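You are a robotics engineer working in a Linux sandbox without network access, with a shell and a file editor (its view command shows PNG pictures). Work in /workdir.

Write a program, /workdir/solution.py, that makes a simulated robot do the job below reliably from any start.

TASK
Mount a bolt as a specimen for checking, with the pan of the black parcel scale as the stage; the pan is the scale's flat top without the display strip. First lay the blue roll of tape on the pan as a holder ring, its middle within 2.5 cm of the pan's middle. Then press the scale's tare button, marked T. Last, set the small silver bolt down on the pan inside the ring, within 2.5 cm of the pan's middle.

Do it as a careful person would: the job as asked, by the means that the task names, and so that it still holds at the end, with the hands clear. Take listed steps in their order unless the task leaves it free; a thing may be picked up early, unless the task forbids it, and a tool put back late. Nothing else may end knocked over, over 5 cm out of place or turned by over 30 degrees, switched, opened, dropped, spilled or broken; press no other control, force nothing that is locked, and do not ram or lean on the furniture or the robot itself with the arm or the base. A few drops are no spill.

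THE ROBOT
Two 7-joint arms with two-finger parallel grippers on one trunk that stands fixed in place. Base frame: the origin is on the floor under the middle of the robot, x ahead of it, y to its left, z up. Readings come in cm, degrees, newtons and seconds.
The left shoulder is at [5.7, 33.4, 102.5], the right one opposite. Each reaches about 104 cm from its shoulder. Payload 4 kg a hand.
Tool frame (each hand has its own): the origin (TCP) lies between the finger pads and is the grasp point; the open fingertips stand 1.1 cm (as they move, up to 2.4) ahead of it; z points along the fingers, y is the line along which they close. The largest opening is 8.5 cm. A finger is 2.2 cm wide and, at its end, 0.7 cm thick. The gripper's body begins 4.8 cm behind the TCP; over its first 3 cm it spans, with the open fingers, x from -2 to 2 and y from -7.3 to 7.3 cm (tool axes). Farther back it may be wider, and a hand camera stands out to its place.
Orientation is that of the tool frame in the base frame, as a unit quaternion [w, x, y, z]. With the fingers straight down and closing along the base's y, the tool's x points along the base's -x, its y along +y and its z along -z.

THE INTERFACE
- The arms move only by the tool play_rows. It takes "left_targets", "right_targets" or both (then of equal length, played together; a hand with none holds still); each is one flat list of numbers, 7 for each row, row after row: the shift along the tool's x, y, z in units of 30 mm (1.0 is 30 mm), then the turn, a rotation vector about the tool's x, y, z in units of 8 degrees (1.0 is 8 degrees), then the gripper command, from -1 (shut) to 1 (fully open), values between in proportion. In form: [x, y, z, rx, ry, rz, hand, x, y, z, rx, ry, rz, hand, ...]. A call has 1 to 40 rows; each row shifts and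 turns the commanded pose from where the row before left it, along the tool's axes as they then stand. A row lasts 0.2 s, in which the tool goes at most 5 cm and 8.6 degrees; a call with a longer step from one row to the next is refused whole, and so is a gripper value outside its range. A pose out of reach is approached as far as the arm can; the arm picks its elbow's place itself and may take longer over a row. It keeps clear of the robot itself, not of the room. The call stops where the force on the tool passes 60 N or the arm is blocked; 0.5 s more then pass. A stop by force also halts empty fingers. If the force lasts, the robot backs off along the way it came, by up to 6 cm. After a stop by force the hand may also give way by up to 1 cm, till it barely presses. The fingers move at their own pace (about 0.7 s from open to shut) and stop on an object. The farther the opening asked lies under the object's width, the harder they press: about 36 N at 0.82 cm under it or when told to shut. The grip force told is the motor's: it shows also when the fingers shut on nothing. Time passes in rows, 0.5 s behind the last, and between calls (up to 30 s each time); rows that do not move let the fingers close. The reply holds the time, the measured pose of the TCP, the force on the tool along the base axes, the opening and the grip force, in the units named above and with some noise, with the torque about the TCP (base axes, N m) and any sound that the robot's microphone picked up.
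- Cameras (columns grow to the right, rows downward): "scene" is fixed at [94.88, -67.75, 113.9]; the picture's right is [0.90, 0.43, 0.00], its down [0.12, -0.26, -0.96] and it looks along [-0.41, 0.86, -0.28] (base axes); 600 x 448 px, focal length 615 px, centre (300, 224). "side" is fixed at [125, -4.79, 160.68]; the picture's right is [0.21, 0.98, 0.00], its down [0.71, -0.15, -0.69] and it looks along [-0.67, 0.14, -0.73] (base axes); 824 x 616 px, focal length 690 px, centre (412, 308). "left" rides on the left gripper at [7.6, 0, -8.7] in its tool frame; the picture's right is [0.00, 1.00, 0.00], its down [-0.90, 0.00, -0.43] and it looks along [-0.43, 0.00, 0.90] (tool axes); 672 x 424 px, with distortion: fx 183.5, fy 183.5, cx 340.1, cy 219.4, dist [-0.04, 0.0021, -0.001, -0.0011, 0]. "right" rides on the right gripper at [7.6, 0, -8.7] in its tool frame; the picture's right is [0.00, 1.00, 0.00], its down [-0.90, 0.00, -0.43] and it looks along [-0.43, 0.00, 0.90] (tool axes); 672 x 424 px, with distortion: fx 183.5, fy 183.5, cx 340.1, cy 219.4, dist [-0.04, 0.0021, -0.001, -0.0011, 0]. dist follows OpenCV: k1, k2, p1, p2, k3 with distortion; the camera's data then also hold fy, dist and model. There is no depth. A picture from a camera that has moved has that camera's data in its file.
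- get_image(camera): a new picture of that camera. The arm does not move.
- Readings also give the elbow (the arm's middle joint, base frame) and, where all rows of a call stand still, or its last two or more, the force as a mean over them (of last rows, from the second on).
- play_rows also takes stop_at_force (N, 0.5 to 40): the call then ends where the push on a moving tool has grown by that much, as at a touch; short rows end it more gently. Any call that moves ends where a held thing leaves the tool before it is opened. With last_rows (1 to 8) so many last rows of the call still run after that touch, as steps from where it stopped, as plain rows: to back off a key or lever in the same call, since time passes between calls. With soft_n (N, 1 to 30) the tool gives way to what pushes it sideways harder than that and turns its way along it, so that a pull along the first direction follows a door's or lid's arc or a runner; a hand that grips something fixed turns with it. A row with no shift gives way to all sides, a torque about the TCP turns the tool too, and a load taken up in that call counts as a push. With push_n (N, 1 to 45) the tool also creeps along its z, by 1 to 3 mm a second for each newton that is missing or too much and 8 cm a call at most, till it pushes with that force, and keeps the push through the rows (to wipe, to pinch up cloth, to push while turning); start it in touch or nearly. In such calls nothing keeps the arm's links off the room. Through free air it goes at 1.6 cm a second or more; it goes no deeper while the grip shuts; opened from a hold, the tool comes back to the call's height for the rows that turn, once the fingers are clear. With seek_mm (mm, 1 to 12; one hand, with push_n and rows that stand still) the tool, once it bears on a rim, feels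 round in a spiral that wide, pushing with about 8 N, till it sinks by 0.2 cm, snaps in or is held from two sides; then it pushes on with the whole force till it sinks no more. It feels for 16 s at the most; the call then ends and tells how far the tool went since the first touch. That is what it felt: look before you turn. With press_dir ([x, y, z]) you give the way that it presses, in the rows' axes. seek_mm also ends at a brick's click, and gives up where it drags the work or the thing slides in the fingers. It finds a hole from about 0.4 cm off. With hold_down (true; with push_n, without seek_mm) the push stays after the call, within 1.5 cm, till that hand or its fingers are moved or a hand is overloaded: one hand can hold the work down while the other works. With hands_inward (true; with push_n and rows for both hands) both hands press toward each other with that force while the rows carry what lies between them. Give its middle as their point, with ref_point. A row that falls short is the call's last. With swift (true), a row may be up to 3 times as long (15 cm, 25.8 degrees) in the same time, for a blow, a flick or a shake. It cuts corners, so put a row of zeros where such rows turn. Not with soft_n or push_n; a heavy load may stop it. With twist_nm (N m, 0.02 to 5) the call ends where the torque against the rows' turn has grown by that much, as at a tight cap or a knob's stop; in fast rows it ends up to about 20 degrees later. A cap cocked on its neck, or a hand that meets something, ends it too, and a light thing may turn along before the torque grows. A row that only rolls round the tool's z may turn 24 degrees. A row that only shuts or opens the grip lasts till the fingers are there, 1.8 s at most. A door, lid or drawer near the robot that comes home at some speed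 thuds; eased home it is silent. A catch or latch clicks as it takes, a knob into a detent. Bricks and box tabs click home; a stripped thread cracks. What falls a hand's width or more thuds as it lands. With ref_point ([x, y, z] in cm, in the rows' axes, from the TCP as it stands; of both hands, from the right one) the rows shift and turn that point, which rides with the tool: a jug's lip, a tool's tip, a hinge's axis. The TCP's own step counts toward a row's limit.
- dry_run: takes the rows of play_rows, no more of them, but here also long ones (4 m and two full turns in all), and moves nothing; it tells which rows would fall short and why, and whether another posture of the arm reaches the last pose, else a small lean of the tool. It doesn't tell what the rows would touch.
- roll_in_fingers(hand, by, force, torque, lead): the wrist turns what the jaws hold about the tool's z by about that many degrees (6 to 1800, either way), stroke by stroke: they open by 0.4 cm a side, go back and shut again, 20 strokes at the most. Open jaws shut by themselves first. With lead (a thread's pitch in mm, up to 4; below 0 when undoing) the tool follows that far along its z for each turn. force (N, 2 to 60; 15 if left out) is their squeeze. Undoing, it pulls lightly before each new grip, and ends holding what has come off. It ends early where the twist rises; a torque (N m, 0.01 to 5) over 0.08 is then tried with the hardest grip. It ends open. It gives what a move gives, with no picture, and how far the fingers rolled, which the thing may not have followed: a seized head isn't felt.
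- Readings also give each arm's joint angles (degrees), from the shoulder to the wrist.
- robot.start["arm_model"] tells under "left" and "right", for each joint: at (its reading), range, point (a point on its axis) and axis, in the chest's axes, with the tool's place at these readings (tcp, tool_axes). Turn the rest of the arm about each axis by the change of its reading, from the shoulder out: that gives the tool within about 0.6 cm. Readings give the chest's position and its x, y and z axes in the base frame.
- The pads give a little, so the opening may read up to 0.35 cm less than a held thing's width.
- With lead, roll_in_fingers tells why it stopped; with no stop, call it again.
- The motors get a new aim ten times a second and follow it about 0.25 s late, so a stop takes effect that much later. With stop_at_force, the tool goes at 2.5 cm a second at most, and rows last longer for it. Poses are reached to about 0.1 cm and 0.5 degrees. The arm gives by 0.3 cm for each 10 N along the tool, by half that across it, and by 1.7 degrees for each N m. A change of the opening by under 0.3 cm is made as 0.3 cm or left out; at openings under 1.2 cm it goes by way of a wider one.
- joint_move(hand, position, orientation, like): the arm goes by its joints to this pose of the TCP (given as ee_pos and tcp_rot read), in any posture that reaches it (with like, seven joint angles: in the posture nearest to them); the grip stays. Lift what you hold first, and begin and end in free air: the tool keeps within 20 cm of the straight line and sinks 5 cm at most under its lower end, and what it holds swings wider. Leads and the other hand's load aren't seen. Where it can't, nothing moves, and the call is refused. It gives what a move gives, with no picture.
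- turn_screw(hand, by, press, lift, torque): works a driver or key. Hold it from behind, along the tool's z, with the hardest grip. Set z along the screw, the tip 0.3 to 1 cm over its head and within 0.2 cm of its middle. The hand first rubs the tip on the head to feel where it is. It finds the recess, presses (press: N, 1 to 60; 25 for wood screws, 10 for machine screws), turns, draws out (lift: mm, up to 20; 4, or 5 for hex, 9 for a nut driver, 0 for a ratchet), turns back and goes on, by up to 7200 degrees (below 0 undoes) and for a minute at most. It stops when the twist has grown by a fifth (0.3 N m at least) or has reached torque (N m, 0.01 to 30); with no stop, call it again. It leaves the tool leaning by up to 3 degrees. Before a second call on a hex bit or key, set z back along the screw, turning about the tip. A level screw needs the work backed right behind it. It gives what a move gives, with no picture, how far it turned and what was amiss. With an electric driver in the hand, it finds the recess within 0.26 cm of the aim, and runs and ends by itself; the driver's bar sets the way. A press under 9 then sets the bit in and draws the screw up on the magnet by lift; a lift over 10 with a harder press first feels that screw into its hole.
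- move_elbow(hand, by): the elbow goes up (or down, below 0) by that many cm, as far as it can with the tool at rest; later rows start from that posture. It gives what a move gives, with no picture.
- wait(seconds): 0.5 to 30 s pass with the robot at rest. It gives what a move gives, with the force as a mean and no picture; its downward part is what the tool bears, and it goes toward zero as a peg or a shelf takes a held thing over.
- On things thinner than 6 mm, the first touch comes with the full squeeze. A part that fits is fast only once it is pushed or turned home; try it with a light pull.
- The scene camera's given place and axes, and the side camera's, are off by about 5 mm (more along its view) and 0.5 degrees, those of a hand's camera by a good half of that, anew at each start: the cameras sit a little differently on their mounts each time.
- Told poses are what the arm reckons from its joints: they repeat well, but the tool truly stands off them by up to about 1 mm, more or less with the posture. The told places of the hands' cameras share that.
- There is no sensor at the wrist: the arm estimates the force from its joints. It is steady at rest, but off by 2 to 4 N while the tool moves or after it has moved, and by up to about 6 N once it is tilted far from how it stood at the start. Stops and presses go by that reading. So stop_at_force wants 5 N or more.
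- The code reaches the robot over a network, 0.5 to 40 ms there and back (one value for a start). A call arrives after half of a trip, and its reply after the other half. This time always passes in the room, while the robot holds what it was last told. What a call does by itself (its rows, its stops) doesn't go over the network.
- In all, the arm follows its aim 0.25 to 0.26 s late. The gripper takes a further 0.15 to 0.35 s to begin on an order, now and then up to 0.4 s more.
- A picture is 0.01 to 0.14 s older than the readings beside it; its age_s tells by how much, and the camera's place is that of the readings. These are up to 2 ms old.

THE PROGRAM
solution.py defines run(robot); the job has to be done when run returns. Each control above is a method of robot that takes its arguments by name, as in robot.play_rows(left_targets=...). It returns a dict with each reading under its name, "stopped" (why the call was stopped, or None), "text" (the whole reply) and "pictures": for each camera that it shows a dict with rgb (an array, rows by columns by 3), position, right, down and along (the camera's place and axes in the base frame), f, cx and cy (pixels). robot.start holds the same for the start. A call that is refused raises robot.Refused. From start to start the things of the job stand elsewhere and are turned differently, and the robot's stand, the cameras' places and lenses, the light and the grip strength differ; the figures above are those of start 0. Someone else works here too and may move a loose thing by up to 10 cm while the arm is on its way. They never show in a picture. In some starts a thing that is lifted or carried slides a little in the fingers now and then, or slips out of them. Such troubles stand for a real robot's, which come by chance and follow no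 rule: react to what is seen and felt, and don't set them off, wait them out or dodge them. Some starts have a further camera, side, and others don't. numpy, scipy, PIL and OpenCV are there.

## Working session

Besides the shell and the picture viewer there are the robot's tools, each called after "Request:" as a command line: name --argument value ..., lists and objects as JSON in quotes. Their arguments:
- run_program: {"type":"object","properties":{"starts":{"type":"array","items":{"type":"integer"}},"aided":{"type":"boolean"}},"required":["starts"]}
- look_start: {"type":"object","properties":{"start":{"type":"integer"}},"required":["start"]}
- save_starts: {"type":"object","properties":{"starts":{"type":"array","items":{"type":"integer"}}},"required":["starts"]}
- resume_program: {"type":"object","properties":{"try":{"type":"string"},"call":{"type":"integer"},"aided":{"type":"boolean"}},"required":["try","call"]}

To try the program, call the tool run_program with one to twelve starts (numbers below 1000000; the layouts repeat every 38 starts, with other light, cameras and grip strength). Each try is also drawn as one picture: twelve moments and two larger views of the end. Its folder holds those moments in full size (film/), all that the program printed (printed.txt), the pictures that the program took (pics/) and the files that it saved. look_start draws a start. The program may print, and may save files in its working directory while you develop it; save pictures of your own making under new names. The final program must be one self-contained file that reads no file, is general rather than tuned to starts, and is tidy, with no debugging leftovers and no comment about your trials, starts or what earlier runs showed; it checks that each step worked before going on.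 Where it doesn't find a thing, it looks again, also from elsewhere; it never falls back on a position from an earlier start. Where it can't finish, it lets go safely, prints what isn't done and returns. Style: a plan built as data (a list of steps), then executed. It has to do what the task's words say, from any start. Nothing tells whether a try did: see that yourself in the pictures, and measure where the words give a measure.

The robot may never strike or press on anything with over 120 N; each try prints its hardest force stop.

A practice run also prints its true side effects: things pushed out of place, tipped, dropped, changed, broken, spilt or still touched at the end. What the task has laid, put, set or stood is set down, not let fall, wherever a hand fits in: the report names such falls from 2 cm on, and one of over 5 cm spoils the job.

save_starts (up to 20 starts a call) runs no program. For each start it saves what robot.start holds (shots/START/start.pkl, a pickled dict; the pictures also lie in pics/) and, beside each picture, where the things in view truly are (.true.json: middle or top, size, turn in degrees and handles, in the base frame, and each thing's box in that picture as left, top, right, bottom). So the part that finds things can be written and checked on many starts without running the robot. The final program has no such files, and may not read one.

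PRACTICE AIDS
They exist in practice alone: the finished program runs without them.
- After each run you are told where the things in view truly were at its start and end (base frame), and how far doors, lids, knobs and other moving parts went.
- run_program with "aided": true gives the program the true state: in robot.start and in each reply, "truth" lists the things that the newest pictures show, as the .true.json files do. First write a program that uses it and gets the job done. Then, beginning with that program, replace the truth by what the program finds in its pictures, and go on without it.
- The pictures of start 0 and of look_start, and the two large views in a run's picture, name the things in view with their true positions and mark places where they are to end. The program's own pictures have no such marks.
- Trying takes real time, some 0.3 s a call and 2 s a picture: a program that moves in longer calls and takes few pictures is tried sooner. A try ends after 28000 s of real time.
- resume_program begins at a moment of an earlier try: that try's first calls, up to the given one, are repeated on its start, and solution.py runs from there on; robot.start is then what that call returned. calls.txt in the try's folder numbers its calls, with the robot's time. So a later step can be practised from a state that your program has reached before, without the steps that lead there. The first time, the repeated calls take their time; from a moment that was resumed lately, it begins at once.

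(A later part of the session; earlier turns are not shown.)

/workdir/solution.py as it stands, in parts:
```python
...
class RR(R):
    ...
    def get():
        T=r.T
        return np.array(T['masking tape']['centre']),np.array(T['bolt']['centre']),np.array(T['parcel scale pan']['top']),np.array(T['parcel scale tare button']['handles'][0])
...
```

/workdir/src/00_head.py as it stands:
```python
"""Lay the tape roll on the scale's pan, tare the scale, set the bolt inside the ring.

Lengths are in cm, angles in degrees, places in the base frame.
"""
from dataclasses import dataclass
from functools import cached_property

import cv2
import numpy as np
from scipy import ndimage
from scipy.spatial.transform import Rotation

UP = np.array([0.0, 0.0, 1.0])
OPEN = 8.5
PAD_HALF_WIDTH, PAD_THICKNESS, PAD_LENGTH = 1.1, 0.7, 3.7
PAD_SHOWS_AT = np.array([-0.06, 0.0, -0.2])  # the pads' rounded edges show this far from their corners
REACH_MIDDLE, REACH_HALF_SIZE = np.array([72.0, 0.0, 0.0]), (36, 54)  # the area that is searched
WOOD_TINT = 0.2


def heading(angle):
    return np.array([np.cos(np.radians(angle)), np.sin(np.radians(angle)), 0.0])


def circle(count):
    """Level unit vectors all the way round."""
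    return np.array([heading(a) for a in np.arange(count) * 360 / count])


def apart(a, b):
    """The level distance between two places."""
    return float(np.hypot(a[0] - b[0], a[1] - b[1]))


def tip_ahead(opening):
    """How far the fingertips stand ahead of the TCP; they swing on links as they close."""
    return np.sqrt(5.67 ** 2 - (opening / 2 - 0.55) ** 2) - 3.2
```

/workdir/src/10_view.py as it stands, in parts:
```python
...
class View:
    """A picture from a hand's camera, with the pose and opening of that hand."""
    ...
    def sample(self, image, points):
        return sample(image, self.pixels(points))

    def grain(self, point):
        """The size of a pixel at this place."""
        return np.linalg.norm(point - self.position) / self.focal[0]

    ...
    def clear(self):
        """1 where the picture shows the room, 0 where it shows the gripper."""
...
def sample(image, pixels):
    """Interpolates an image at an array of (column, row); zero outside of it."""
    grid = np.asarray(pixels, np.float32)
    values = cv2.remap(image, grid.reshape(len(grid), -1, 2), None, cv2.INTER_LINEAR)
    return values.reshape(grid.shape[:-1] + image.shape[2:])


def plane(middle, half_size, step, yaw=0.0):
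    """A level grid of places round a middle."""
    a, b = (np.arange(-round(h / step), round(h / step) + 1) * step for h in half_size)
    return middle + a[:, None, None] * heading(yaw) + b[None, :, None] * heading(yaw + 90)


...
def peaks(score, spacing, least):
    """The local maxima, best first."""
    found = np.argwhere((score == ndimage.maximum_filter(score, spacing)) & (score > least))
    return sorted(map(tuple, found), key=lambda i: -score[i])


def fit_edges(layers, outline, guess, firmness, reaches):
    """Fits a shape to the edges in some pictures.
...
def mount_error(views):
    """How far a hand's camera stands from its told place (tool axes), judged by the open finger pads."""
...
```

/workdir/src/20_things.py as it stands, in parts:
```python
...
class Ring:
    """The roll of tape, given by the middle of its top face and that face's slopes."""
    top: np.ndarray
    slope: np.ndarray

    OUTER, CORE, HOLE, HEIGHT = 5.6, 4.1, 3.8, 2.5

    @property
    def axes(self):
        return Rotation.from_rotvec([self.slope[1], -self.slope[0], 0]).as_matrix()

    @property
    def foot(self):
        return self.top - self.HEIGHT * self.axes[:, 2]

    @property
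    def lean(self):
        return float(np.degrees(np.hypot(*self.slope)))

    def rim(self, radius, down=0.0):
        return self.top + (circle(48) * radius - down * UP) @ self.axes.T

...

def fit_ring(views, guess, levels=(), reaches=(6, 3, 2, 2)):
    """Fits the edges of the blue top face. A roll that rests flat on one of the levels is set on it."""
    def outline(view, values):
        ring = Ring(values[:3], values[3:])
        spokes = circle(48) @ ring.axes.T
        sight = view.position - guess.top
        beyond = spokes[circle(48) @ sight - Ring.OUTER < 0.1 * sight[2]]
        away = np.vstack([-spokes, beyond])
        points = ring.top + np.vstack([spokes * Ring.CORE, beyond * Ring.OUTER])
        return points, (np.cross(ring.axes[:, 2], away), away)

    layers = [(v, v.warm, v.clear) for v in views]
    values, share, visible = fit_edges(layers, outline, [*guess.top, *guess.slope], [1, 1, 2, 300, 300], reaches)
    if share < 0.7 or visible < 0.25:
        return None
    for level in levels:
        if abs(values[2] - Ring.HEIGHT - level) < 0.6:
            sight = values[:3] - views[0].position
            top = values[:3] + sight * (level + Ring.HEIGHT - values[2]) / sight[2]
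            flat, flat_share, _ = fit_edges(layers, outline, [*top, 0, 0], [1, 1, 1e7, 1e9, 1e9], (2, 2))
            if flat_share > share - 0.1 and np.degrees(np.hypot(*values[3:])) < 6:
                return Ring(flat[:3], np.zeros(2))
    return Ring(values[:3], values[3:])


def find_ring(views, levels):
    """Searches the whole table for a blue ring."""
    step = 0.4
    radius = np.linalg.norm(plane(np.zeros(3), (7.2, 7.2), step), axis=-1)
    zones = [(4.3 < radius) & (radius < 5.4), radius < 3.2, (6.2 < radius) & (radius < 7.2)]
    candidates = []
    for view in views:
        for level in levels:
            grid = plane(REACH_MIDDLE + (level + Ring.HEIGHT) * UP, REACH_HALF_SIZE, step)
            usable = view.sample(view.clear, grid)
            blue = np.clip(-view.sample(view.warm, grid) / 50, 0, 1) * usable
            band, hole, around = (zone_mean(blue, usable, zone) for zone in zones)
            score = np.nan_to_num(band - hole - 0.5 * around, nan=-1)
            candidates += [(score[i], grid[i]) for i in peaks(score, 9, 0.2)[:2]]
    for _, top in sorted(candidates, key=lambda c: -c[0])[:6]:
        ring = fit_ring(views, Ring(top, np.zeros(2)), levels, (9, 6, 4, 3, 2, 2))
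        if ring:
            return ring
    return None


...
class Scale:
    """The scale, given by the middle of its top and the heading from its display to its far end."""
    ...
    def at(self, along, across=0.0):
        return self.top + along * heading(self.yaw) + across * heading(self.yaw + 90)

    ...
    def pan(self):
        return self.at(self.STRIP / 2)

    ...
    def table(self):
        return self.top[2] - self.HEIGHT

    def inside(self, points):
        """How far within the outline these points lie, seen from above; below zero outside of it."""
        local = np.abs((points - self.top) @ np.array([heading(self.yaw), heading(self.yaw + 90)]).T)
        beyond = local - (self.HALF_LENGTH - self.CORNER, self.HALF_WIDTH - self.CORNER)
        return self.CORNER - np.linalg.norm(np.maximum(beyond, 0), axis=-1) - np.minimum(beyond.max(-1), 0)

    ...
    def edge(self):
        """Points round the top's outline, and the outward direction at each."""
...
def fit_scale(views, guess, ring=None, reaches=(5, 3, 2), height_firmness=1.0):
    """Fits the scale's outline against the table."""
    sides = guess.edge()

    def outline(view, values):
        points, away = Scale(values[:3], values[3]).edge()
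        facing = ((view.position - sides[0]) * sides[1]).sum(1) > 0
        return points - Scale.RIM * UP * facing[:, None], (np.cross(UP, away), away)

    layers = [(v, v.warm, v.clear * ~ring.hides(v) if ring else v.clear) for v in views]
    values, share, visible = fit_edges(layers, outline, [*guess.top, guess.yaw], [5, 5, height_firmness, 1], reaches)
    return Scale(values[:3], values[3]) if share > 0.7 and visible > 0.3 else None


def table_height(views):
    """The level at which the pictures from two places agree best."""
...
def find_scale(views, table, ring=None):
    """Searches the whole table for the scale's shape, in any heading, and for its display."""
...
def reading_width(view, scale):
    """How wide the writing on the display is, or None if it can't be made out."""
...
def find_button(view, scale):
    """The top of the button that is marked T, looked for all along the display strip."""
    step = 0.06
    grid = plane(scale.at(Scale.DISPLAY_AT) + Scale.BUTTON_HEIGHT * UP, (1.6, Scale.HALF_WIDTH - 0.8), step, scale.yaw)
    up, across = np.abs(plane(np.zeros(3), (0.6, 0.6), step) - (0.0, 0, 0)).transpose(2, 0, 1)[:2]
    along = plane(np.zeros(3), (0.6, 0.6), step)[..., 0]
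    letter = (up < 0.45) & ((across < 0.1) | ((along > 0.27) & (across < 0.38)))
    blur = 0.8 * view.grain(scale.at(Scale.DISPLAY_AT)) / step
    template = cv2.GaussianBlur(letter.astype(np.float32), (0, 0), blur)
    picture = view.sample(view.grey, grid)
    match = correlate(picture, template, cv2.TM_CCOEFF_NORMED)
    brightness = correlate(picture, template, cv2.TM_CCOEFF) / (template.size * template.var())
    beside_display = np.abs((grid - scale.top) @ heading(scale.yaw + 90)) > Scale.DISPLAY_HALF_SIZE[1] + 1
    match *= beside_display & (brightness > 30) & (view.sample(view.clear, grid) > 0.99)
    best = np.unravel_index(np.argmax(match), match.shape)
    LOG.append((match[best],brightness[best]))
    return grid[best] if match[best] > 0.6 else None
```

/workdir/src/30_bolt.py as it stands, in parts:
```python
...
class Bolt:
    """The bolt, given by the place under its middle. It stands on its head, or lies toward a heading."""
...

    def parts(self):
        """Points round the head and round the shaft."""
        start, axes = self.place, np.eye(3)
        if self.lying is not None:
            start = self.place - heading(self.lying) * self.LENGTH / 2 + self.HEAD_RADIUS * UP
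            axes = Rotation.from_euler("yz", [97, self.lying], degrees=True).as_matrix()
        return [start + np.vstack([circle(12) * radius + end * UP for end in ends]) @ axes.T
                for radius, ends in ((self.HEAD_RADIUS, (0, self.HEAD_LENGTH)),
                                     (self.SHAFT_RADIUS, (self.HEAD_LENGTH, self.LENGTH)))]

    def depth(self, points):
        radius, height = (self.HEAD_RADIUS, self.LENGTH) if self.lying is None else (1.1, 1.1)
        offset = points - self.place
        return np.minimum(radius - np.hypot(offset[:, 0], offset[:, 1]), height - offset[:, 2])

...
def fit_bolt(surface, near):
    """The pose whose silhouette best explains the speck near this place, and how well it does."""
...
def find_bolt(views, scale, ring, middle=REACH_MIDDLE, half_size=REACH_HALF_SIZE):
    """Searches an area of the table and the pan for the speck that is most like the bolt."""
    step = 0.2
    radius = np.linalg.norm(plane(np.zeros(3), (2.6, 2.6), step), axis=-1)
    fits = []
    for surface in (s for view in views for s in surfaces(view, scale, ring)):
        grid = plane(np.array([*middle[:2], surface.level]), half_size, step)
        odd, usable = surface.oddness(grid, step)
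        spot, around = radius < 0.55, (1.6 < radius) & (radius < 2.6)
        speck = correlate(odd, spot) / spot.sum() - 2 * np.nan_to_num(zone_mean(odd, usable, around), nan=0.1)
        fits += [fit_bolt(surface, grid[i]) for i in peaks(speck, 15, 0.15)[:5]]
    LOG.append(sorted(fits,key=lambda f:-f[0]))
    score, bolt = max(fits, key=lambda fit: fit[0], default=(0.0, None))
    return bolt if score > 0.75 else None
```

View /workdir/v/o.png

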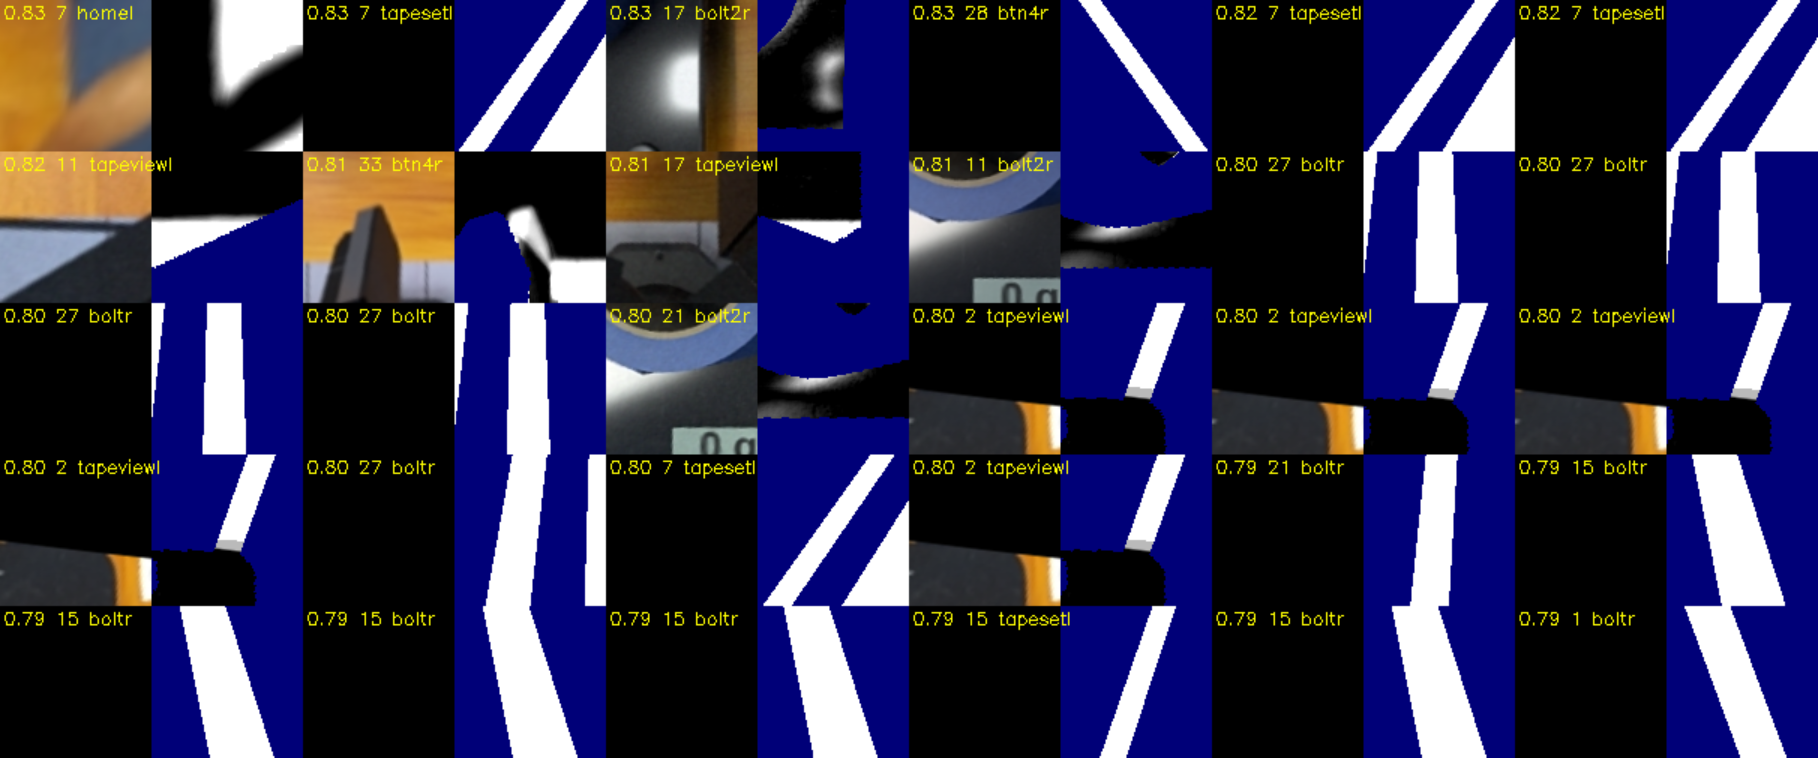

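```bash
cd /workdir && python - <<'EOF'
p='/workdir/src/30_bolt.py'; s=open(p).read()
s=s.replace("        fits += [fit_bolt(surface, grid[i]) for i in peaks(speck, 15, 0.15)[:5]]\n","        speck *= surface.view.sample(surface.view.clear, grid)\n        fits += [fit_bolt(surface, grid[i]) for i in peaks(speck, 15, 0.15)[:4]]\n")
s=s.replace("    LOG.append(sorted(fits,key=lambda f:-f[0]))\n","").replace("score > 0.75","score > 0.86")
open(p,'w').write(s)

p='/workdir/src/20_things.py'; s=open(p).read()
s=s.replace("    LOG.append((match[best],brightness[best]))\n","").replace("match[best] > 0.6","match[best] > 0.75")
s=s.replace("""    up, across = np.abs(plane(np.zeros(3), (0.6, 0.6), step) - (0.0, 0, 0)).transpose(2, 0, 1)[:2]
    along = plane(np.zeros(3), (0.6, 0.6), step)[..., 0]
    letter = (up < 0.45) & ((across < 0.1) | ((along > 0.27) & (across < 0.38)))
""","""    along, across, _ = np.moveaxis(plane(np.zeros(3), (0.6, 0.6), step), -1, 0)
    letter = (np.abs(along) < 0.45) & (np.abs(across) < np.where(along > 0.27, 0.38, 0.1))
""")
# ring: place = foot
s=s.replace("""    @property
    def foot(self):
        return self.top - self.HEIGHT * self.axes[:, 2]
""","""    @property
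    def place(self):
        return self.top - self.HEIGHT * self.axes[:, 2]
""")
a=s.index("def fit_ring"); b=s.index("def find_ring")
s=s[:a]+'''def fit_ring(views, guess, scale=None, reaches=(6, 3, 2, 2)):
    """Fits the edges of the blue top face. Given the scale, a roll that lies flat is set on the pan or the table."""
    def outline(view, values):
        ring = Ring(values[:3], values[3:])
        spokes = circle(48) @ ring.axes.T
        sight = view.position - guess.top
        beyond = spokes[circle(48) @ sight - Ring.OUTER < 0.1 * sight[2]]  # where its own wall isn't seen
        away = np.vstack([-spokes, beyond])
        points = ring.top + np.vstack([spokes * Ring.CORE, beyond * Ring.OUTER])
        return points, (np.cross(ring.axes[:, 2], away), away)

    layers = [(v, v.warm, v.clear) for v in views]
    values, share, visible = fit_edges(layers, outline, [*guess.top, *guess.slope], [1, 1, 2, 100, 100], reaches)
    if share < 0.7 or visible < 0.35 / len(views):
        return None
    ring = Ring(values[:3], values[3:])
    if scale and ring.lean < 7:
        sight = ring.top - views[0].position
        top = ring.top + sight * (scale.level_at(ring.top) - ring.place[2]) / sight[2]
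        flat, flat_share, _ = fit_edges(layers, outline, [*top, 0, 0], [1, 1, 1e7, 1e9, 1e9], (2, 2))
        if flat_share > share - 0.1:
            return Ring(flat[:3], np.zeros(2))
    return ring


'''+s[b:]
s=s.replace("def find_ring(views, levels):","def find_ring(views, scale):").replace("for level in levels:\n            grid","for level in (scale.table, scale.top[2]):\n            grid").replace("np.zeros(2)), levels, (9","np.zeros(2)), scale, (9")
s=s.replace('''    def depth(self, points):
        return np.minimum(self.inside''','''    def level_at(self, place):
        return self.top[2] if self.inside(place) > 0 else self.table

    def depth(self, points):
        return np.minimum(self.inside''')
s=s.replace("share > 0.7 and visible > 0.3 else None","share > 0.7 and visible > 0.3 / len(views) else None")
open(p,'w').write(s)

p='/workdir/src/10_view.py'; s=open(p).read()
s=s.replace('''    def grain(self''','''    def shows(self, points):
        """The share of these points that is in the picture and not behind the gripper."""
        return float(np.mean(self.sample(self.clear, points) > 0.99))

    def grain(self''')
open(p,'w').write(s)
p='/workdir/src/00_head.py'; s=open(p).read()
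s=s.replace("from dataclasses import dataclass\nfrom functools import cached_property\n","from collections import Counter\nfrom dataclasses import dataclass, replace\nfrom functools import cached_property\nfrom itertools import product\nfrom typing import Callable\n").replace("import Rotation\n","import Rotation, Slerp\n")
open(p,'w').write(s)
EOF
cat > src/40_arm.py <<'EOF'


# ---------------------------------------------------------------- the arms

class Setback(Exception):
    """Something didn't go as planned; the step is begun anew from what is then seen."""


def tool_axes(azimuth, tilt):
    """Fingers down and leaning toward an azimuth, closing level, with the camera on the far side."""
    lean = np.radians(tilt)
    z = np.sin(lean) * heading(azimuth) - np.cos(lean) * UP
    x = np.cos(lean) * heading(azimuth) + np.sin(lean) * UP
    return np.column_stack([x, np.cross(z, x), z])


@dataclass
class Pose:
    tcp: np.ndarray
    tool: np.ndarray

    @classmethod
    def with_corner_at(cls, corner, tool, opening):
        """The pose with the fingertips' lower edge at this place."""
        return cls(corner - tool @ (-PAD_HALF_WIDTH, 0, tip_ahead(opening)), tool)

    def shifted(self, shift):
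        return Pose(self.tcp + shift, self.tool)

    def at_height(self, height):
        return self.shifted((height - self.tcp[2]) * UP)

    def gripper(self, opening):
        """Points all over the fingers and the links behind them."""
        y, z = opening / 2, tip_ahead(opening)
        sections = [(y + np.interp(back, (0, 1.4, 3.7, 4.1), (PAD_THICKNESS, 1.2, 1.3, 2.8)), z - back)
                    for back in np.arange(0, 5.0, 0.4)]
        points = [(x, side * across, ahead) for outer, ahead in sections for across in (y, outer)
                  for x in np.linspace(-PAD_HALF_WIDTH, PAD_HALF_WIDTH, 3) for side in (-1, 1)]
        return self.tcp + np.array(points) @ self.tool.T


class Arm:
    HAND_LENGTH, REACH = 33.4, 70.5  # from the wrist to the TCP, and from the shoulder to the wrist
    CAMERA = np.array([7.6, 0.0, -8.7])
    POSTURE = [0, 10, 0, 100, 0, 40, 0]  # elbow up, wrist unwound

    def __init__(self, robot, side):
        self.robot, self.side, self.reading = robot, side, robot.start
        outward = 1 if side == "left" else -1
        self.shoulder = np.array([5.7, 33.4 * outward, 102.5])
        self.lookout = Pose(np.array([50.0, 26.0 * outward, 108.0]), tool_axes(0, 30))
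        self.asked = OPEN
        self.open_views, self.mount_error = [], np.zeros(3)

    @property
    def pose(self):
        w, x, y, z = self.reading[f"{self.side}_tcp_rot"]
        return Pose(np.array(self.reading[f"{self.side}_ee_pos"], float), Rotation.from_quat([x, y, z, w]).as_matrix())

    @property
    def opening(self):
        return float(self.reading[f"{self.side}_grip_width"])

    @property
    def parked(self):
        return np.linalg.norm(self.pose.tcp - self.lookout.tcp) < 1

    def azimuth(self, place):
        offset = place - self.shoulder
        return float(np.degrees(np.arctan2(offset[1], offset[0])))

    def reaches(self, pose):
        return np.linalg.norm(pose.tcp - self.HAND_LENGTH * pose.tool[:, 2] - self.shoulder) < self.REACH

    def unwind(self):
        """Goes to the lookout in the posture from which the whole table is reached."""
        x, y, z, w = Rotation.from_matrix(self.lookout.tool).as_quat().tolist()
        self.reading = self.robot.joint_move(hand=self.side, position=self.lookout.tcp.tolist(),
                                             orientation=[w, x, y, z], like=self.POSTURE)

    def play(self, rows, **options):
        targets = [float(number) for row in rows for number in (*row, 2 * self.asked / OPEN - 1)]
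        self.reading = self.robot.play_rows(**{f"{self.side}_targets": targets}, **options)

    def grip(self, opening):
        self.asked = min(opening, OPEN)
        self.play([np.zeros(6)])

    def move(self, legs, touch=None):
        """Goes in straight lines through (pose, cm a row). With touch (N), tells whether it met something."""
        rows, pose = [], self.pose
        for goal, pace in legs:
            turn = Rotation.from_matrix(pose.tool.T @ goal.tool).as_rotvec()
            shift = goal.tcp - pose.tcp
            count = int(np.ceil(max(np.linalg.norm(shift) / pace, np.degrees(np.linalg.norm(turn)) / 7.5, 0.1)))
            for i in range(count):
                axes = pose.tool @ Rotation.from_rotvec(turn * i / count).as_matrix()
                rows.append(np.concatenate([axes.T @ shift / 3, np.degrees(turn) / 8]) / count)
            pose = goal
        for first in range(0, len(rows), 40):
            self.play(rows[first:first + 40], **({"stop_at_force": touch} if touch else {}))
            stopped = self.reading["stopped"]
            if stopped and touch and "left the tool" not in stopped:
                return True
            if stopped:
                raise Setback(f"the {self.side} hand was {stopped.split(';')[0]}")
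        if np.linalg.norm(self.pose.tcp - pose.tcp) > 0.5:
            if not touch:
                raise Setback(f"the {self.side} hand fell short of its aim")
            return True
        return False

    def view(self):
        """A new picture. Those with open fingers also tell how the camera sits on its mount."""
        if self.asked > 0 and abs(self.opening - self.asked) > 0.35:
            self.grip(self.asked)
        picture, pose = self.robot.get_image(camera=self.side)["pictures"][self.side], self.pose
        if self.opening > OPEN - 0.2 and len(self.open_views) < 4:
            self.open_views.append(View(picture, pose.tcp, pose.tool, self.opening))
            self.mount_error = mount_error(self.open_views)
        return View(picture, pose.tcp, pose.tool, self.opening, self.mount_error)


# ---------------------------------------------------------------- grasps

@dataclass
class Grasp:
    """A way to take a thing. With the thing level, the hand leans by tilt; anchor is its place in tool axes."""
    arm: Arm
    pose: Pose
    tilt: float
    opening: float
    widths: tuple
    anchor: np.ndarray

    def over(self, place, tool=None):
        """The pose that has the held thing at this place."""
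        tool = tool_axes(self.arm.azimuth(place), self.tilt) if tool is None else tool
        return Pose(place - tool @ self.anchor, tool)


def grasp_at(arm, thing, tool, tilt, corner, opening, widths):
    pose = Pose.with_corner_at(corner, tool, widths[0])
    return Grasp(arm, pose, tilt, opening, widths, tool.T @ (thing.place - pose.tcp))


def ring_grasps(arm, ring, tilt):
    """Pinches of the roll's wall, one finger in the hole, each with a measure of its awkwardness."""
    lean = np.radians(tilt)
    set_back = PAD_HALF_WIDTH * np.cos(lean) - 1.0 * np.tan(lean)
    for turn, side in product((0, -20, 20, -45, 45), (1, -1)):
        azimuth = arm.azimuth(ring.place) + turn
        corner = ring.place + ring.axes @ (4.6 * side * heading(azimuth + 90) - set_back * heading(azimuth) + 0.6 * UP)
        inward = side * arm.shoulder[1] < 0
        yield (grasp_at(arm, ring, ring.axes @ tool_axes(azimuth, tilt), tilt, corner, 4.3, (1.3, 3.0)),
               0.4 * abs(turn) + 2 * inward)


def bolt_grasps(arm, bolt, tilt):
    """Pinches of a standing bolt's shaft, or of a lying one across it or end to end."""
    straight = arm.azimuth(bolt.place)
    if bolt.lying is None:
        height, set_back = 0.75, np.clip(1.1 * (45 - tilt) / 35, 0.15, 1.1)
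        ways = [(turn, 3.0, (0.3, 1.4), 0) for turn in range(-90, 91, 15)]
    else:
        height, set_back = 0.15, np.clip(0.35 / np.tan(np.radians(2 * tilt)), 0.0, 0.7)
        ways = [((bolt.lying + angle + askew - straight + 180) % 360 - 180, opening, (0.3, 2.4), cost + 0.6 * abs(askew))
                for angle, opening, cost in ((0, 3.0, 0), (180, 3.0, 0), (90, 3.9, 15), (270, 3.9, 15))
                for askew in (0, -15, 15)]
    for (turn, opening, widths, cost), narrower in product(ways, (0.0, 0.9)):
        if abs(turn) <= 90:
            azimuth = straight + turn
            corner = bolt.place + height * UP - set_back * heading(azimuth)
            yield (grasp_at(arm, bolt, tool_axes(azimuth, tilt), tilt, corner, opening - narrower, widths),
                   cost + 0.3 * abs(turn) + 10 * narrower)


def choose_grasp(arms, thing, target, obstacles):
    """The handiest grasp that reaches both the thing and its target and keeps the fingers off the obstacles."""
    grasps = ring_grasps if isinstance(thing, Ring) else bolt_grasps
    options = []
    for arm, tilt in product(arms, range(15, 52, 3)):
        for grasp, cost in grasps(arm, thing, tilt):
            ends = (grasp.pose, grasp.over(target))
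            if all(arm.reaches(pose.shifted(rise * UP)) for pose in ends for rise in (0, 7)):
                fingers = grasp.pose.gripper(grasp.opening)
                overlap = max((obstacle.depth(fingers).max() for obstacle in obstacles), default=-1.0)
                if overlap < 0:
                    distance = apart(thing.place, arm.shoulder)
                    options.append((cost + tilt + distance + 80 * max(overlap + 0.5, 0), grasp))
    return min(options, key=lambda option: option[0], default=(0, None))[1]
EOF
cat > src/50_job.py <<'EOF'


# ---------------------------------------------------------------- the job

class Job:
    """What is known of the table, the checks of the plan's steps and the actions that bring them about."""
    RING_TOLERANCE, BOLT_TOLERANCE = 1.8, 2.0  # the task's 2.5 cm, less what a picture may be off
    ONE_DIGIT_WIDTH = 3.3  # of the display's writing, with its unit
    PRESS_FORCES = (8, 14, 24, 40)

    def __init__(self, robot):
        self.arms = [Arm(robot, "left"), Arm(robot, "right")]
        self.arm = None  # the one that is out over the table
        self.table = self.scale = self.ring = self.bolt = None
        self.held = self.grasp = None  # the thing in the hand, as it lay before, and how it is held
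        self.set_down = set()  # the kinds of things that left the hand on purpose when last held
        self.bolt_home = None
        self.tared = False
        self.failed_presses = 0

    # ------------------------------------------------------------ checks

    def scale_is_found(self):
        return self.scale is not None

    def ring_is_laid(self):
        return (Ring in self.set_down and self.ring is not None and self.ring.lean < 4
                and apart(self.ring.place, self.scale.pan) < self.RING_TOLERANCE)

    def scale_is_tared(self):
        return self.tared and self.ring_is_laid()

    def bolt_is_on_scale(self):
        return self.bolt is not None and self.scale.inside(self.bolt.place) > 0

    def bolt_waits_its_turn(self):
        if self.scale_is_tared() or not self.bolt_is_on_scale():
            return True
        return not self.ring_is_laid() and self.plan_grasp(self.bolt, self.bolt.place) is None

    def bolt_is_set(self):
        return (Bolt in self.set_down and self.bolt_is_on_scale() and self.ring is not None
                and apart(self.bolt.place, self.scale.pan) < self.BOLT_TOLERANCE
                and apart(self.bolt.place, self.ring.place) < Ring.HOLE - 0.8)

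    def hands_are_clear(self):
        return all(arm.parked for arm in self.arms)

    # ------------------------------------------------------------ looking

    def observe(self, *arms):
        """Takes pictures and brings the ring and the scale up to date, as far as they are in view."""
        views = [arm.view() for arm in arms or [self.arm]]
        if isinstance(self.held, Ring):
            self.follow_held_ring(views)
        else:
            ring = self.ring and fit_ring(views, self.ring, self.scale) or find_ring(views, self.scale)
            if ring or self.ring and any(view.shows(self.ring.rim(Ring.OUTER)) > 0.8 for view in views):
                self.ring = ring
        scale = (fit_scale(views, self.scale, self.ring, height_firmness=300)
                 or find_scale(views, self.table, self.ring))
        if scale:
            self.scale, self.table = scale, scale.table
        elif any(view.shows(self.scale.edge()[0]) > 0.8 for view in views):
            self.scale = None
            raise Setback("the scale is not where it was")
        return views

    def follow_held_ring(self, views):
        """Finds how the roll hangs in the fingers."""
        pose = self.arm.pose
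        normal = pose.tool @ tool_axes(0, self.grasp.tilt).T @ UP
        expected = Ring(pose.tcp + pose.tool @ self.grasp.anchor + Ring.HEIGHT * normal, -normal[:2])
        self.ring = fit_ring(views, expected, reaches=(12, 8, 5, 3, 2, 2)) or expected
        self.grasp.anchor = pose.tool.T @ (self.ring.place - pose.tcp)

    def look_at(self, place, back=6.0, height=22.0):
        """Brings the nearer hand's camera over a place, some way back toward the robot, and observes."""
        def poses(arm):
            azimuth = arm.azimuth(place)
            camera = np.array([*place[:2], self.table + height]) - back * heading(azimuth)
            for tilt in np.arange(max(15.0, np.degrees(np.arctan2(back, height))), 56.0, 2.0):
                tool = tool_axes(azimuth, tilt)
                pose = Pose(camera - tool @ Arm.CAMERA, tool)
                if arm.reaches(pose):
                    yield tilt + apart(place, arm.shoulder) - 25 * (arm is self.arm), arm, pose

        options = [option for arm in self.arms for option in poses(arm)]
        if not options:
            return self.look_at(place, back + 5, height)
        _, arm, pose = min(options, key=lambda option: option[0])
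        self.travel(arm, pose, OPEN)
        return self.observe()

    def search(self, spot, last_seen, name):
        """Looks from one place after another until spot(views) finds the thing right under a camera."""
        places = [(last_seen.place, 7, 22), (last_seen.place, 0, 24)] if last_seen else []
        places += [(self.scale.pan, 2, 26)]
        places += [(self.scale.top + (x, y, 0), 4, 28) for y in (-18, 18) for x in (-10, 4)]
        for place, back, height in places:
            thing = spot(self.look_at(place, back, height))
            if thing and apart(thing.place, place) > 6:
                thing = spot(self.look_at(thing.place, back))
            if thing:
                return thing
        raise Setback(f"the {name} is not to be seen")

    def spot_ring(self, views):
        seen = self.ring and any(view.shows(self.ring.rim(Ring.OUTER)) > 0.4 for view in views)
        return self.ring if seen else None

    def spot_bolt(self, views):
        near = self.bolt and find_bolt(views, self.scale, self.ring, self.bolt.place, (6, 6))
        bolt = near or find_bolt(views, self.scale, self.ring)
        self.bolt = bolt or self.bolt
        return bolt

    # ------------------------------------------------------------ moving

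    def travel(self, arm, goal, opening):
        """Takes an empty hand up, across and down to a pose; the other hand makes way first."""
        if self.arm not in (None, arm):
            self.park()
        self.arm, here = arm, arm.pose
        safe = self.table + 10
        if here.tcp[2] < safe:
            arm.move([(here.at_height(safe), 3.0)])
        arm.asked = opening
        arm.move([(goal.at_height(max(goal.tcp[2], safe)), 4.5), (goal, 2.5)])

    def park(self):
        if self.arm:
            self.travel(self.arm, self.arm.lookout, OPEN)
            self.arm = None

    def lower_to_touch(self, pose, force=6):
        """Comes straight down on a pose, slowly at the end, until the hand meets something."""
        for _ in range(3):
            before = self.arm.pose.tcp[2]
            near = pose.at_height(min(before, pose.tcp[2] + 0.8))
            if not self.arm.move([(pose.at_height(before), 0.5), (near, 0.4), (pose.shifted(-0.9 * UP), 0.2)], force):
                raise Setback("the hand met nothing where it should have")
            height = self.arm.pose.tcp[2]
            if height < pose.tcp[2] + 0.5 or height > before - 0.15:
                break
        return height - pose.tcp[2]

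    def plan_grasp(self, thing, target):
        others = [other for other in (self.scale, self.ring, self.bolt) if other and type(other) is not type(thing)]
        if self.scale.inside(thing.place) > 0 and getattr(thing, "lean", 0) < 4:
            others.remove(self.scale)
        return choose_grasp(self.arms, thing, target, others)

    def pick_up(self, thing, spot, target, name):
        """Hovers over the thing, looks whether it is still there, and takes it."""
        for _ in range(5):
            grasp = self.plan_grasp(thing, target)
            if grasp is None:
                raise Setback(f"there is no room to take the {name}")
            self.travel(grasp.arm, grasp.pose.shifted(3.0 * UP), grasp.opening)
            before, thing = thing, spot(self.observe())
            if thing is None:
                raise Setback(f"the {name} is no longer under the hand")
            if thing.is_like(before):
                break
        else:
            raise Setback(f"the {name} doesn't stay where it is seen")
        pose = grasp.pose.shifted(thing.place - before.place)
        if isinstance(thing, Bolt) and thing.lying is not None:
            blocked = self.lower_to_touch(pose) > 0.35
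            self.arm.move([(self.arm.pose.shifted(0.2 * UP), 0.3)])
        else:
            blocked = self.arm.move([(pose.shifted(2.6 * UP), 0.5), (pose, 0.5)], 10)
        if blocked:
            raise Setback(f"the fingers met something on their way to the {name}")
        self.set_down.discard(type(thing))
        self.held, self.grasp = thing, grasp
        self.arm.grip(0)
        self.check_hold()

    def holds(self):
        return self.held is not None and self.grasp.widths[0] < self.arm.opening < self.grasp.widths[1]

    def check_hold(self):
        if not self.holds():
            raise Setback("the hand doesn't hold what it should")

    def carrying_height(self, place):
        """How high the held thing has to be at this place to pass over what is there."""
        ring = isinstance(self.held, Ring)
        radius = Ring.OUTER + 1.5 if ring else 2.4
        tops = [self.table + 0.6]
        if self.scale and self.scale.inside(place) > -radius:
            tops.append(self.scale.top[2] + Scale.BUTTON_HEIGHT)
        if ring and self.bolt and apart(place, self.bolt.place) < radius + 1:
            tops.append(self.bolt.place[2] + Bolt.LENGTH)
        if not ring and self.ring and apart(place, self.ring.top) < radius + Ring.OUTER:
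            tops.append(self.ring.rim(Ring.OUTER)[:, 2].max())
        return max(tops) + 0.9 + (Ring.OUTER * np.sin(np.radians(self.ring.lean)) if ring else 0)

    def carry(self, target, tool=None):
        """Takes the held thing to above a place, no higher than it must."""
        here, goal = self.arm.pose, self.grasp.over(target, tool)
        start = here.tcp + here.tool @ self.grasp.anchor
        shares = np.linspace(0, 1, int(apart(start, target) / 1.5) + 2)
        places = start + shares[:, None] * (target - start)
        needed = np.array([self.carrying_height(place) for place in places])
        places[:, 2] = (needed - np.abs(shares[:, None] - shares) * apart(start, target)).max(1)
        tools = Slerp([0, 1], Rotation.from_matrix([here.tool, goal.tool]))(shares).as_matrix()
        self.arm.move([(self.grasp.over(place, axes), 1.7) for place, axes in zip(places, tools)])
        self.check_hold()

    def put_down(self, place, tool=None):
        """Lowers the held thing until it is borne, lets go and rises."""
        pose = self.grasp.over(place, tool)
        if self.lower_to_touch(pose) > 1.6:
            raise Setback("something is in the way of setting down")
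        self.check_hold()
        self.arm.grip(self.arm.opening + 1.7)
        self.set_down.add(type(self.held))
        self.note_place(place)

    def note_place(self, place):
        """The hand is empty again; its thing is to be looked for here first."""
        if isinstance(self.held, Ring):
            self.ring = Ring(place + Ring.HEIGHT * UP, np.zeros(2))
        else:
            self.bolt = replace(self.held, place=place)
        self.held = None

    def let_go(self):
        """Puts back what the hand still holds, and lifts it clear."""
        if self.holds():
            kind, place, tool = type(self.held), self.held.place, self.grasp.pose.tool
            self.carry(place, tool)
            self.put_down(place, tool)
            self.set_down.discard(kind)
        elif self.held:
            pose = self.arm.pose
            self.note_place(np.array([*(pose.tcp + pose.tool @ self.grasp.anchor)[:2], self.table]))
            self.arm.grip(self.arm.opening + 1.7)
        if self.arm:
            self.arm.move([(self.arm.pose.at_height(max(self.arm.pose.tcp[2], self.table + 10)), 2.5)])

    # ------------------------------------------------------------ actions

    def survey(self):
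        """Finds the table and the scale with both hands' cameras, from other places if need be."""
        self.park()
        for arm in self.arms:
            if not arm.parked:
                arm.unwind()
        for shift in ((0, 0, 0), (8, 0, 6), (-8, 0, 6), (0, 0, 0)):
            for arm in self.arms:
                if np.linalg.norm(arm.pose.tcp - arm.lookout.tcp - shift) > 1:
                    arm.move([(arm.lookout.shifted(shift), 4.5)])
            if not self.scale:
                views = [arm.view() for arm in self.arms]
                self.table = table_height(views)
                self.scale = find_scale(views, self.table, self.ring)
                if self.scale:
                    self.table, self.ring = self.scale.table, find_ring(views, self.scale)
                    self.spot_bolt(views)
            if self.scale and self.hands_are_clear():
                return
        raise Setback("the scale is not to be seen")

    def lay_ring(self):
        ring = self.search(self.spot_ring, self.ring, "ring")
        if self.ring_is_laid():
            return
        self.tared = False
        self.pick_up(ring, self.spot_ring, self.scale.pan, "ring")
        self.carry(ring.place, self.arm.pose.tool)
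        self.observe()
        self.carry(self.scale.pan)
        self.observe()
        self.put_down(self.scale.pan)
        self.look_at(self.scale.pan)

    def read_zero(self):
        """Whether the display is down to one digit; it is read from elsewhere if it can't be made out."""
        for back in (3, 9, -2):
            width = reading_width(self.look_at(self.scale.at(Scale.DISPLAY_AT / 2), back)[0], self.scale)
            if width:
                return width < self.ONE_DIGIT_WIDTH
        raise Setback("the display can't be read")

    def press_tare(self):
        for back in (3, 9, -2):
            view, = self.look_at(self.scale.at(Scale.DISPLAY_AT / 2), back)
            button = find_button(view, self.scale)
            if button is not None:
                break
        else:
            raise Setback("the button marked T is not to be seen")
        if not self.ring_is_laid():
            return
        showed_weight = (reading_width(view, self.scale) or 0) > self.ONE_DIGIT_WIDTH
        poses = (Pose.with_corner_at(button, tool_axes(self.arm.azimuth(button), tilt), 0) for tilt in range(20, 60, 2))
        pose = next((pose for pose in poses if self.arm.reaches(pose.shifted(7 * UP))), None)
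        if pose is None:
            raise Setback("the button is out of reach")
        before = self.scale
        self.travel(self.arm, pose.shifted(2.8 * UP), 0)
        self.observe()
        if apart(self.scale.top, before.top) > 0.5 or not self.ring_is_laid():
            raise Setback("the scale or the ring has been moved")
        self.lower_to_touch(pose, self.PRESS_FORCES[min(self.failed_presses, len(self.PRESS_FORCES) - 1)])
        clicked = "click" in self.arm.reading["text"]
        self.tared = self.read_zero() and (clicked or showed_weight)
        self.failed_presses += not (self.tared or clicked)

    def bolt_target(self):
        """Between the ring's middle and the pan's."""
        return np.array([*(0.6 * self.ring.place + 0.4 * self.scale.pan)[:2], self.scale.pan[2]])

    def check_tared(self):
        if not self.scale_is_tared():
            raise Setback("the ring has been moved")

    def set_bolt(self):
        bolt = self.search(self.spot_bolt, self.bolt, "bolt")
        if self.bolt_is_set() or not self.scale_is_tared():
            return
        self.pick_up(bolt, self.spot_bolt, self.bolt_target(), "bolt")
        if not self.bolt_is_on_scale():
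            self.bolt_home = self.held.place
        self.check_tared()
        self.carry(self.bolt_target())
        self.observe()
        self.check_tared()
        self.put_down(self.bolt_target())
        self.search(self.spot_bolt, self.bolt, "bolt")

    def take_bolt_off(self):
        bolt = self.search(self.spot_bolt, self.bolt, "bolt")
        if self.bolt_waits_its_turn():
            return
        if self.bolt_home is None:
            self.bolt_home = self.scale.at(0, -Scale.HALF_WIDTH - 6) - Scale.HEIGHT * UP
        self.pick_up(bolt, self.spot_bolt, self.bolt_home, "bolt")
        self.carry(self.bolt_home)
        self.put_down(self.bolt_home)

    def withdraw(self):
        self.park()
        self.spot_bolt(self.observe(*self.arms))


# ---------------------------------------------------------------- the plan

@dataclass(frozen=True)
class Step:
    goal: str
    is_done: Callable
    act: Callable


PLAN = [
    Step("find the scale", Job.scale_is_found, Job.survey),
    Step("keep the bolt off the scale until it is tared", Job.bolt_waits_its_turn, Job.take_bolt_off),
    Step("lay the ring on the middle of the pan", Job.ring_is_laid, Job.lay_ring),
    Step("press the tare button", Job.scale_is_tared, Job.press_tare),
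    Step("set the bolt down inside the ring", Job.bolt_is_set, Job.set_bolt),
    Step("take the hands clear", Job.hands_are_clear, Job.withdraw),
]
TRIES_PER_STEP = 7


def attempt(robot, action, job):
    try:
        action(job)
        return True
    except (Setback, robot.Refused) as trouble:
        print(f"{action.__name__.replace('_', ' ')}: {trouble}")
        return False


def run(robot):
    """Always does the first step that isn't done, so a step that has been undone is done again in its order."""
    job, tries = Job(robot), Counter()
    while step := next((step for step in PLAN if not step.is_done(job)), None):
        tries[step] += 1
        if tries[step] > TRIES_PER_STEP:
            attempt(robot, Job.park, job)
            print("Not done: " + "; ".join(later.goal for later in PLAN[PLAN.index(step):-1] or [step]))
            return
        if not attempt(robot, step.act, job):
            attempt(robot, Job.let_go, job)
    print(f"Done: the ring is {apart(job.ring.place, job.scale.pan):.1f} cm and the bolt "
          f"{apart(job.bolt.place, job.scale.pan):.1f} cm from the middle of the tared pan.")
EOF
python - <<'EOF'
p='/workdir/src/20_things.py'; s=open(p).read()
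s=s.replace('''    def rim(self''','''    def is_like(self, other):
        return np.linalg.norm(self.top - other.top) < 0.6 and np.hypot(*(self.slope - other.slope)) < 0.1

    def rim(self''',1)
open(p,'w').write(s)
p='/workdir/src/30_bolt.py'; s=open(p).read()
s=s.replace('''    def parts(self''','''    def is_like(self, other):
        if self.lying is None or other.lying is None:
            same_way = self.lying is other.lying
        else:
            same_way = abs(heading(self.lying) @ heading(other.lying)) > 0.95
        return same_way and np.linalg.norm(self.place - other.place) < 0.6

    def parts(self''',1)
open(p,'w').write(s)
EOF
cat > dev/wrap.py <<'EOF'


# ---- DEV LOGGING
import pickle as _pk, traceback as _tb, time as _tm
np.set_printoptions(suppress=True, linewidth=220, precision=2)
_log=open('log.txt','w')
def L(*a): print(*a,file=_log,flush=True)
def _fmt(x):
    if isinstance(x,Ring): return f'Ring{x.place} lean {x.lean:.1f}'
    if isinstance(x,Bolt): return f'Bolt{x.place} {x.lying}'
    if isinstance(x,Scale): return f'Scale pan{x.pan} {x.yaw:.1f}'
    if isinstance(x,Grasp): return f'Grasp {x.arm.side} tilt {x.tilt} open {x.opening} az {np.degrees(np.arctan2(x.pose.tool[1,0],x.pose.tool[0,0])):.0f} tcp {x.pose.tcp}'
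    return str(x)
class _Spy:
    def __init__(s,r): s._r=r; s.n=0; s.start=r.start; s.Refused=r.Refused
    def __getattr__(s,name):
        f=getattr(s._r,name)
        def g(**k):
            o=f(**k); s.n+=1
            if name=='get_image':
                T=o.get('truth') or []
                L(f'  #{s.n} image',k['camera'],[(t['name'][:7],t.get('centre'),t.get('tilt'),t.get('yaw')) for t in T if t['name'] in('masking tape','bolt','parcel scale')])
            else:
                h=k.get('hand') or [x for x in k if x.endswith('targets')][0].split('_')[0]
                extra=[l[:110] for l in o['text'].split('\n') if not l.startswith(('left_','right_','chest','time_s')) and 'joints allow' not in l]
                L(f'  #{s.n} {name}',h,len(k.get(h+'_targets',[]))//7,'touch',k.get('stop_at_force'),'t',o['time_s'],o[h+'_ee_pos'],'F',o[h+'_force'],'w',o[h+'_grip_width'],'J',[round(j) for j in o[h+'_joint angles']],extra)
            return o
        return g
def _trace(cls,name,post=None):
    f=getattr(cls,name) if cls else globals()[name]
    def g(*a,**k):
        if not post: L(name,[_fmt(x) for x in a[1:] if not callable(x)])
        r=f(*a,**k)
        if post: L('   ',name,'->',post(a,r))
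        return r
    g.__name__=name
    setattr(cls,name,g) if cls else globals().__setitem__(name,g)
_trace(Job,'observe',lambda a,r:f'{_fmt(a[0].scale)} {_fmt(a[0].ring)} err {[x.mount_error for x in a[0].arms]}')
for _n in('spot_bolt','plan_grasp','lower_to_touch','read_zero'): _trace(Job,_n,lambda a,r:_fmt(r))
for _n in('find_button','reading_width','find_scale'): _trace(None,_n,lambda a,r:_fmt(r))
for _n in('look_at','pick_up','carry','put_down','let_go','park'): _trace(Job,_n)
_view=Arm.view; _views=[]
def _v(self):
    v=_view(self); _views.append((self.robot.n,self.side,{k:(x.astype(np.uint8) if k=='rgb' else x) for k,x in v.__dict__.items()})); return v
Arm.view=_v
_attempt=attempt
def attempt(robot,action,job):
    L('==',action.__name__); r=_attempt(robot,action,job)
    if not r: L('== FAILED')
    return r
_run=run
def run(robot):
    try: _run(_Spy(robot))
    except Exception: L(_tb.format_exc()); print(_tb.format_exc()[-900:])
    finally: _pk.dump(_views,open('views.pkl','wb'))
EOF
cat > dev/build.sh <<'EOF'
#!/bin/bash
cd /workdir; cat src/*.py > solution.py; for f in "$@"; do cat dev/$f.py >> solution.py; done; python -m py_compile solution.py && wc -l solution.py
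EOF
chmod +x dev/build.sh; dev/build.sh wrap; df -h /workdir | tail -1
```

```text
1200 solution.py
/dev/vda        252G  2.1G   80G   3% /
```

Request:
run_program --starts '[0,7]' --aided true

```text
start 0: the program ran to its end; ended at 68 s after 44 calls; force stops 0; side effects: none; picture: runs/006_start0/film.png
truly, at the start (base frame, cm): masking tape middle [75.0, 18.0, 81.2], turned -90.0 degrees; parcel scale pan top [81.8, -2.0, 81.8], turned -90.0 degrees; parcel scale tare button middle [71.4, -7.5, 81.9], slid to -0.0 (shut 0.0, open 0.2); bolt middle [75.0, -19.0, 81.0], turned -90.0 degrees; parcel scale middle [80.0, -2.0, 80.9], turned -90.0 degrees
truly, at the end (base frame, cm): masking tape middle [81.8, -2.0, 83.0], turned -103.0 degrees; parcel scale pan top [81.8, -2.0, 81.8], turned -90.0 degrees; parcel scale tare button middle [71.4, -7.5, 81.9], slid to -0.0 (shut 0.0, open 0.2); bolt middle [82.0, -2.1, 82.8], turned -82.0 degrees
truly, parts that move: parcel scale tare button slides from 0 (shut) to 2 (open) mm: -0 at the start, -0 to 1.2 on the way, -0 at the end; navy box lid turns from 0 (shut) to 150 (open) degrees: -0 at the start, -0 to -0 on the way, -0 at the end
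Done: the ring is 0.1 cm and the bolt 0.2 cm from the middle of the tared pan.

start 7: the program ran to its end; ended at 69 s after 44 calls; force stops 0; side effects: none; picture: runs/006_start7/film.png
truly, at the start (base frame, cm): masking tape middle [60.0, 18.0, 81.2], turned -90.0 degrees; parcel scale pan top [66.8, -2.0, 81.8], turned -90.0 degrees; parcel scale tare button middle [56.4, -7.5, 81.9], slid to -0.0 (shut 0.0, open 0.2); bolt middle [60.0, -19.0, 81.0], turned -90.0 degrees; parcel scale middle [65.0, -2.0, 80.9], turned -90.0 degrees; packing slip middle [78.5, -19.5, 80.0], turned -87.0 degrees; ink pad middle [83.0, -33.5, 80.8], turned -90.0 degrees; marker pen middle [86.5, -19.5, 80.9], turned -82.0 degrees
truly, at the end (base frame, cm): masking tape middle [66.7, -2.1, 83.0], turned -104.0 degrees; parcel scale pan top [66.8, -2.0, 81.8], turned -90.0 degrees; parcel scale tare button middle [56.4, -7.5, 81.9], slid to -0.0 (shut 0.0, open 0.2); bolt middle [66.7, -2.1, 82.8], turned -87.0 degrees; navy box lid middle [79.9, 33.2, 83.9], turned to -0.0 degrees (shut 0.0, open 150.0); parcel scale middle [65.0, -2.0, 80.9], turned -90.0 degrees; packing slip middle [78.5, -19.5, 80.0], turned -87.0 degrees; navy box middle [80.1, 33.2, 82.0], turned -88.0 degrees; cardboard offcut middle [77.5, 10.0, 80.1], turned -80.0 degrees; ink pad middle [83.0, -33.5, 80.8], turned -90.0 degrees
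truly, parts that move: parcel scale tare button slides from 0 (shut) to 2 (open) mm: -0 at the start, -0 to 1.1 on the way, -0 at the end; navy box lid turns from 0 (shut) to 150 (open) degrees: -0 at the start, -0 to -0 on the way, -0 at the end
Done: the ring is 0.1 cm and the bolt 0.1 cm from the middle of the tared pan.
```

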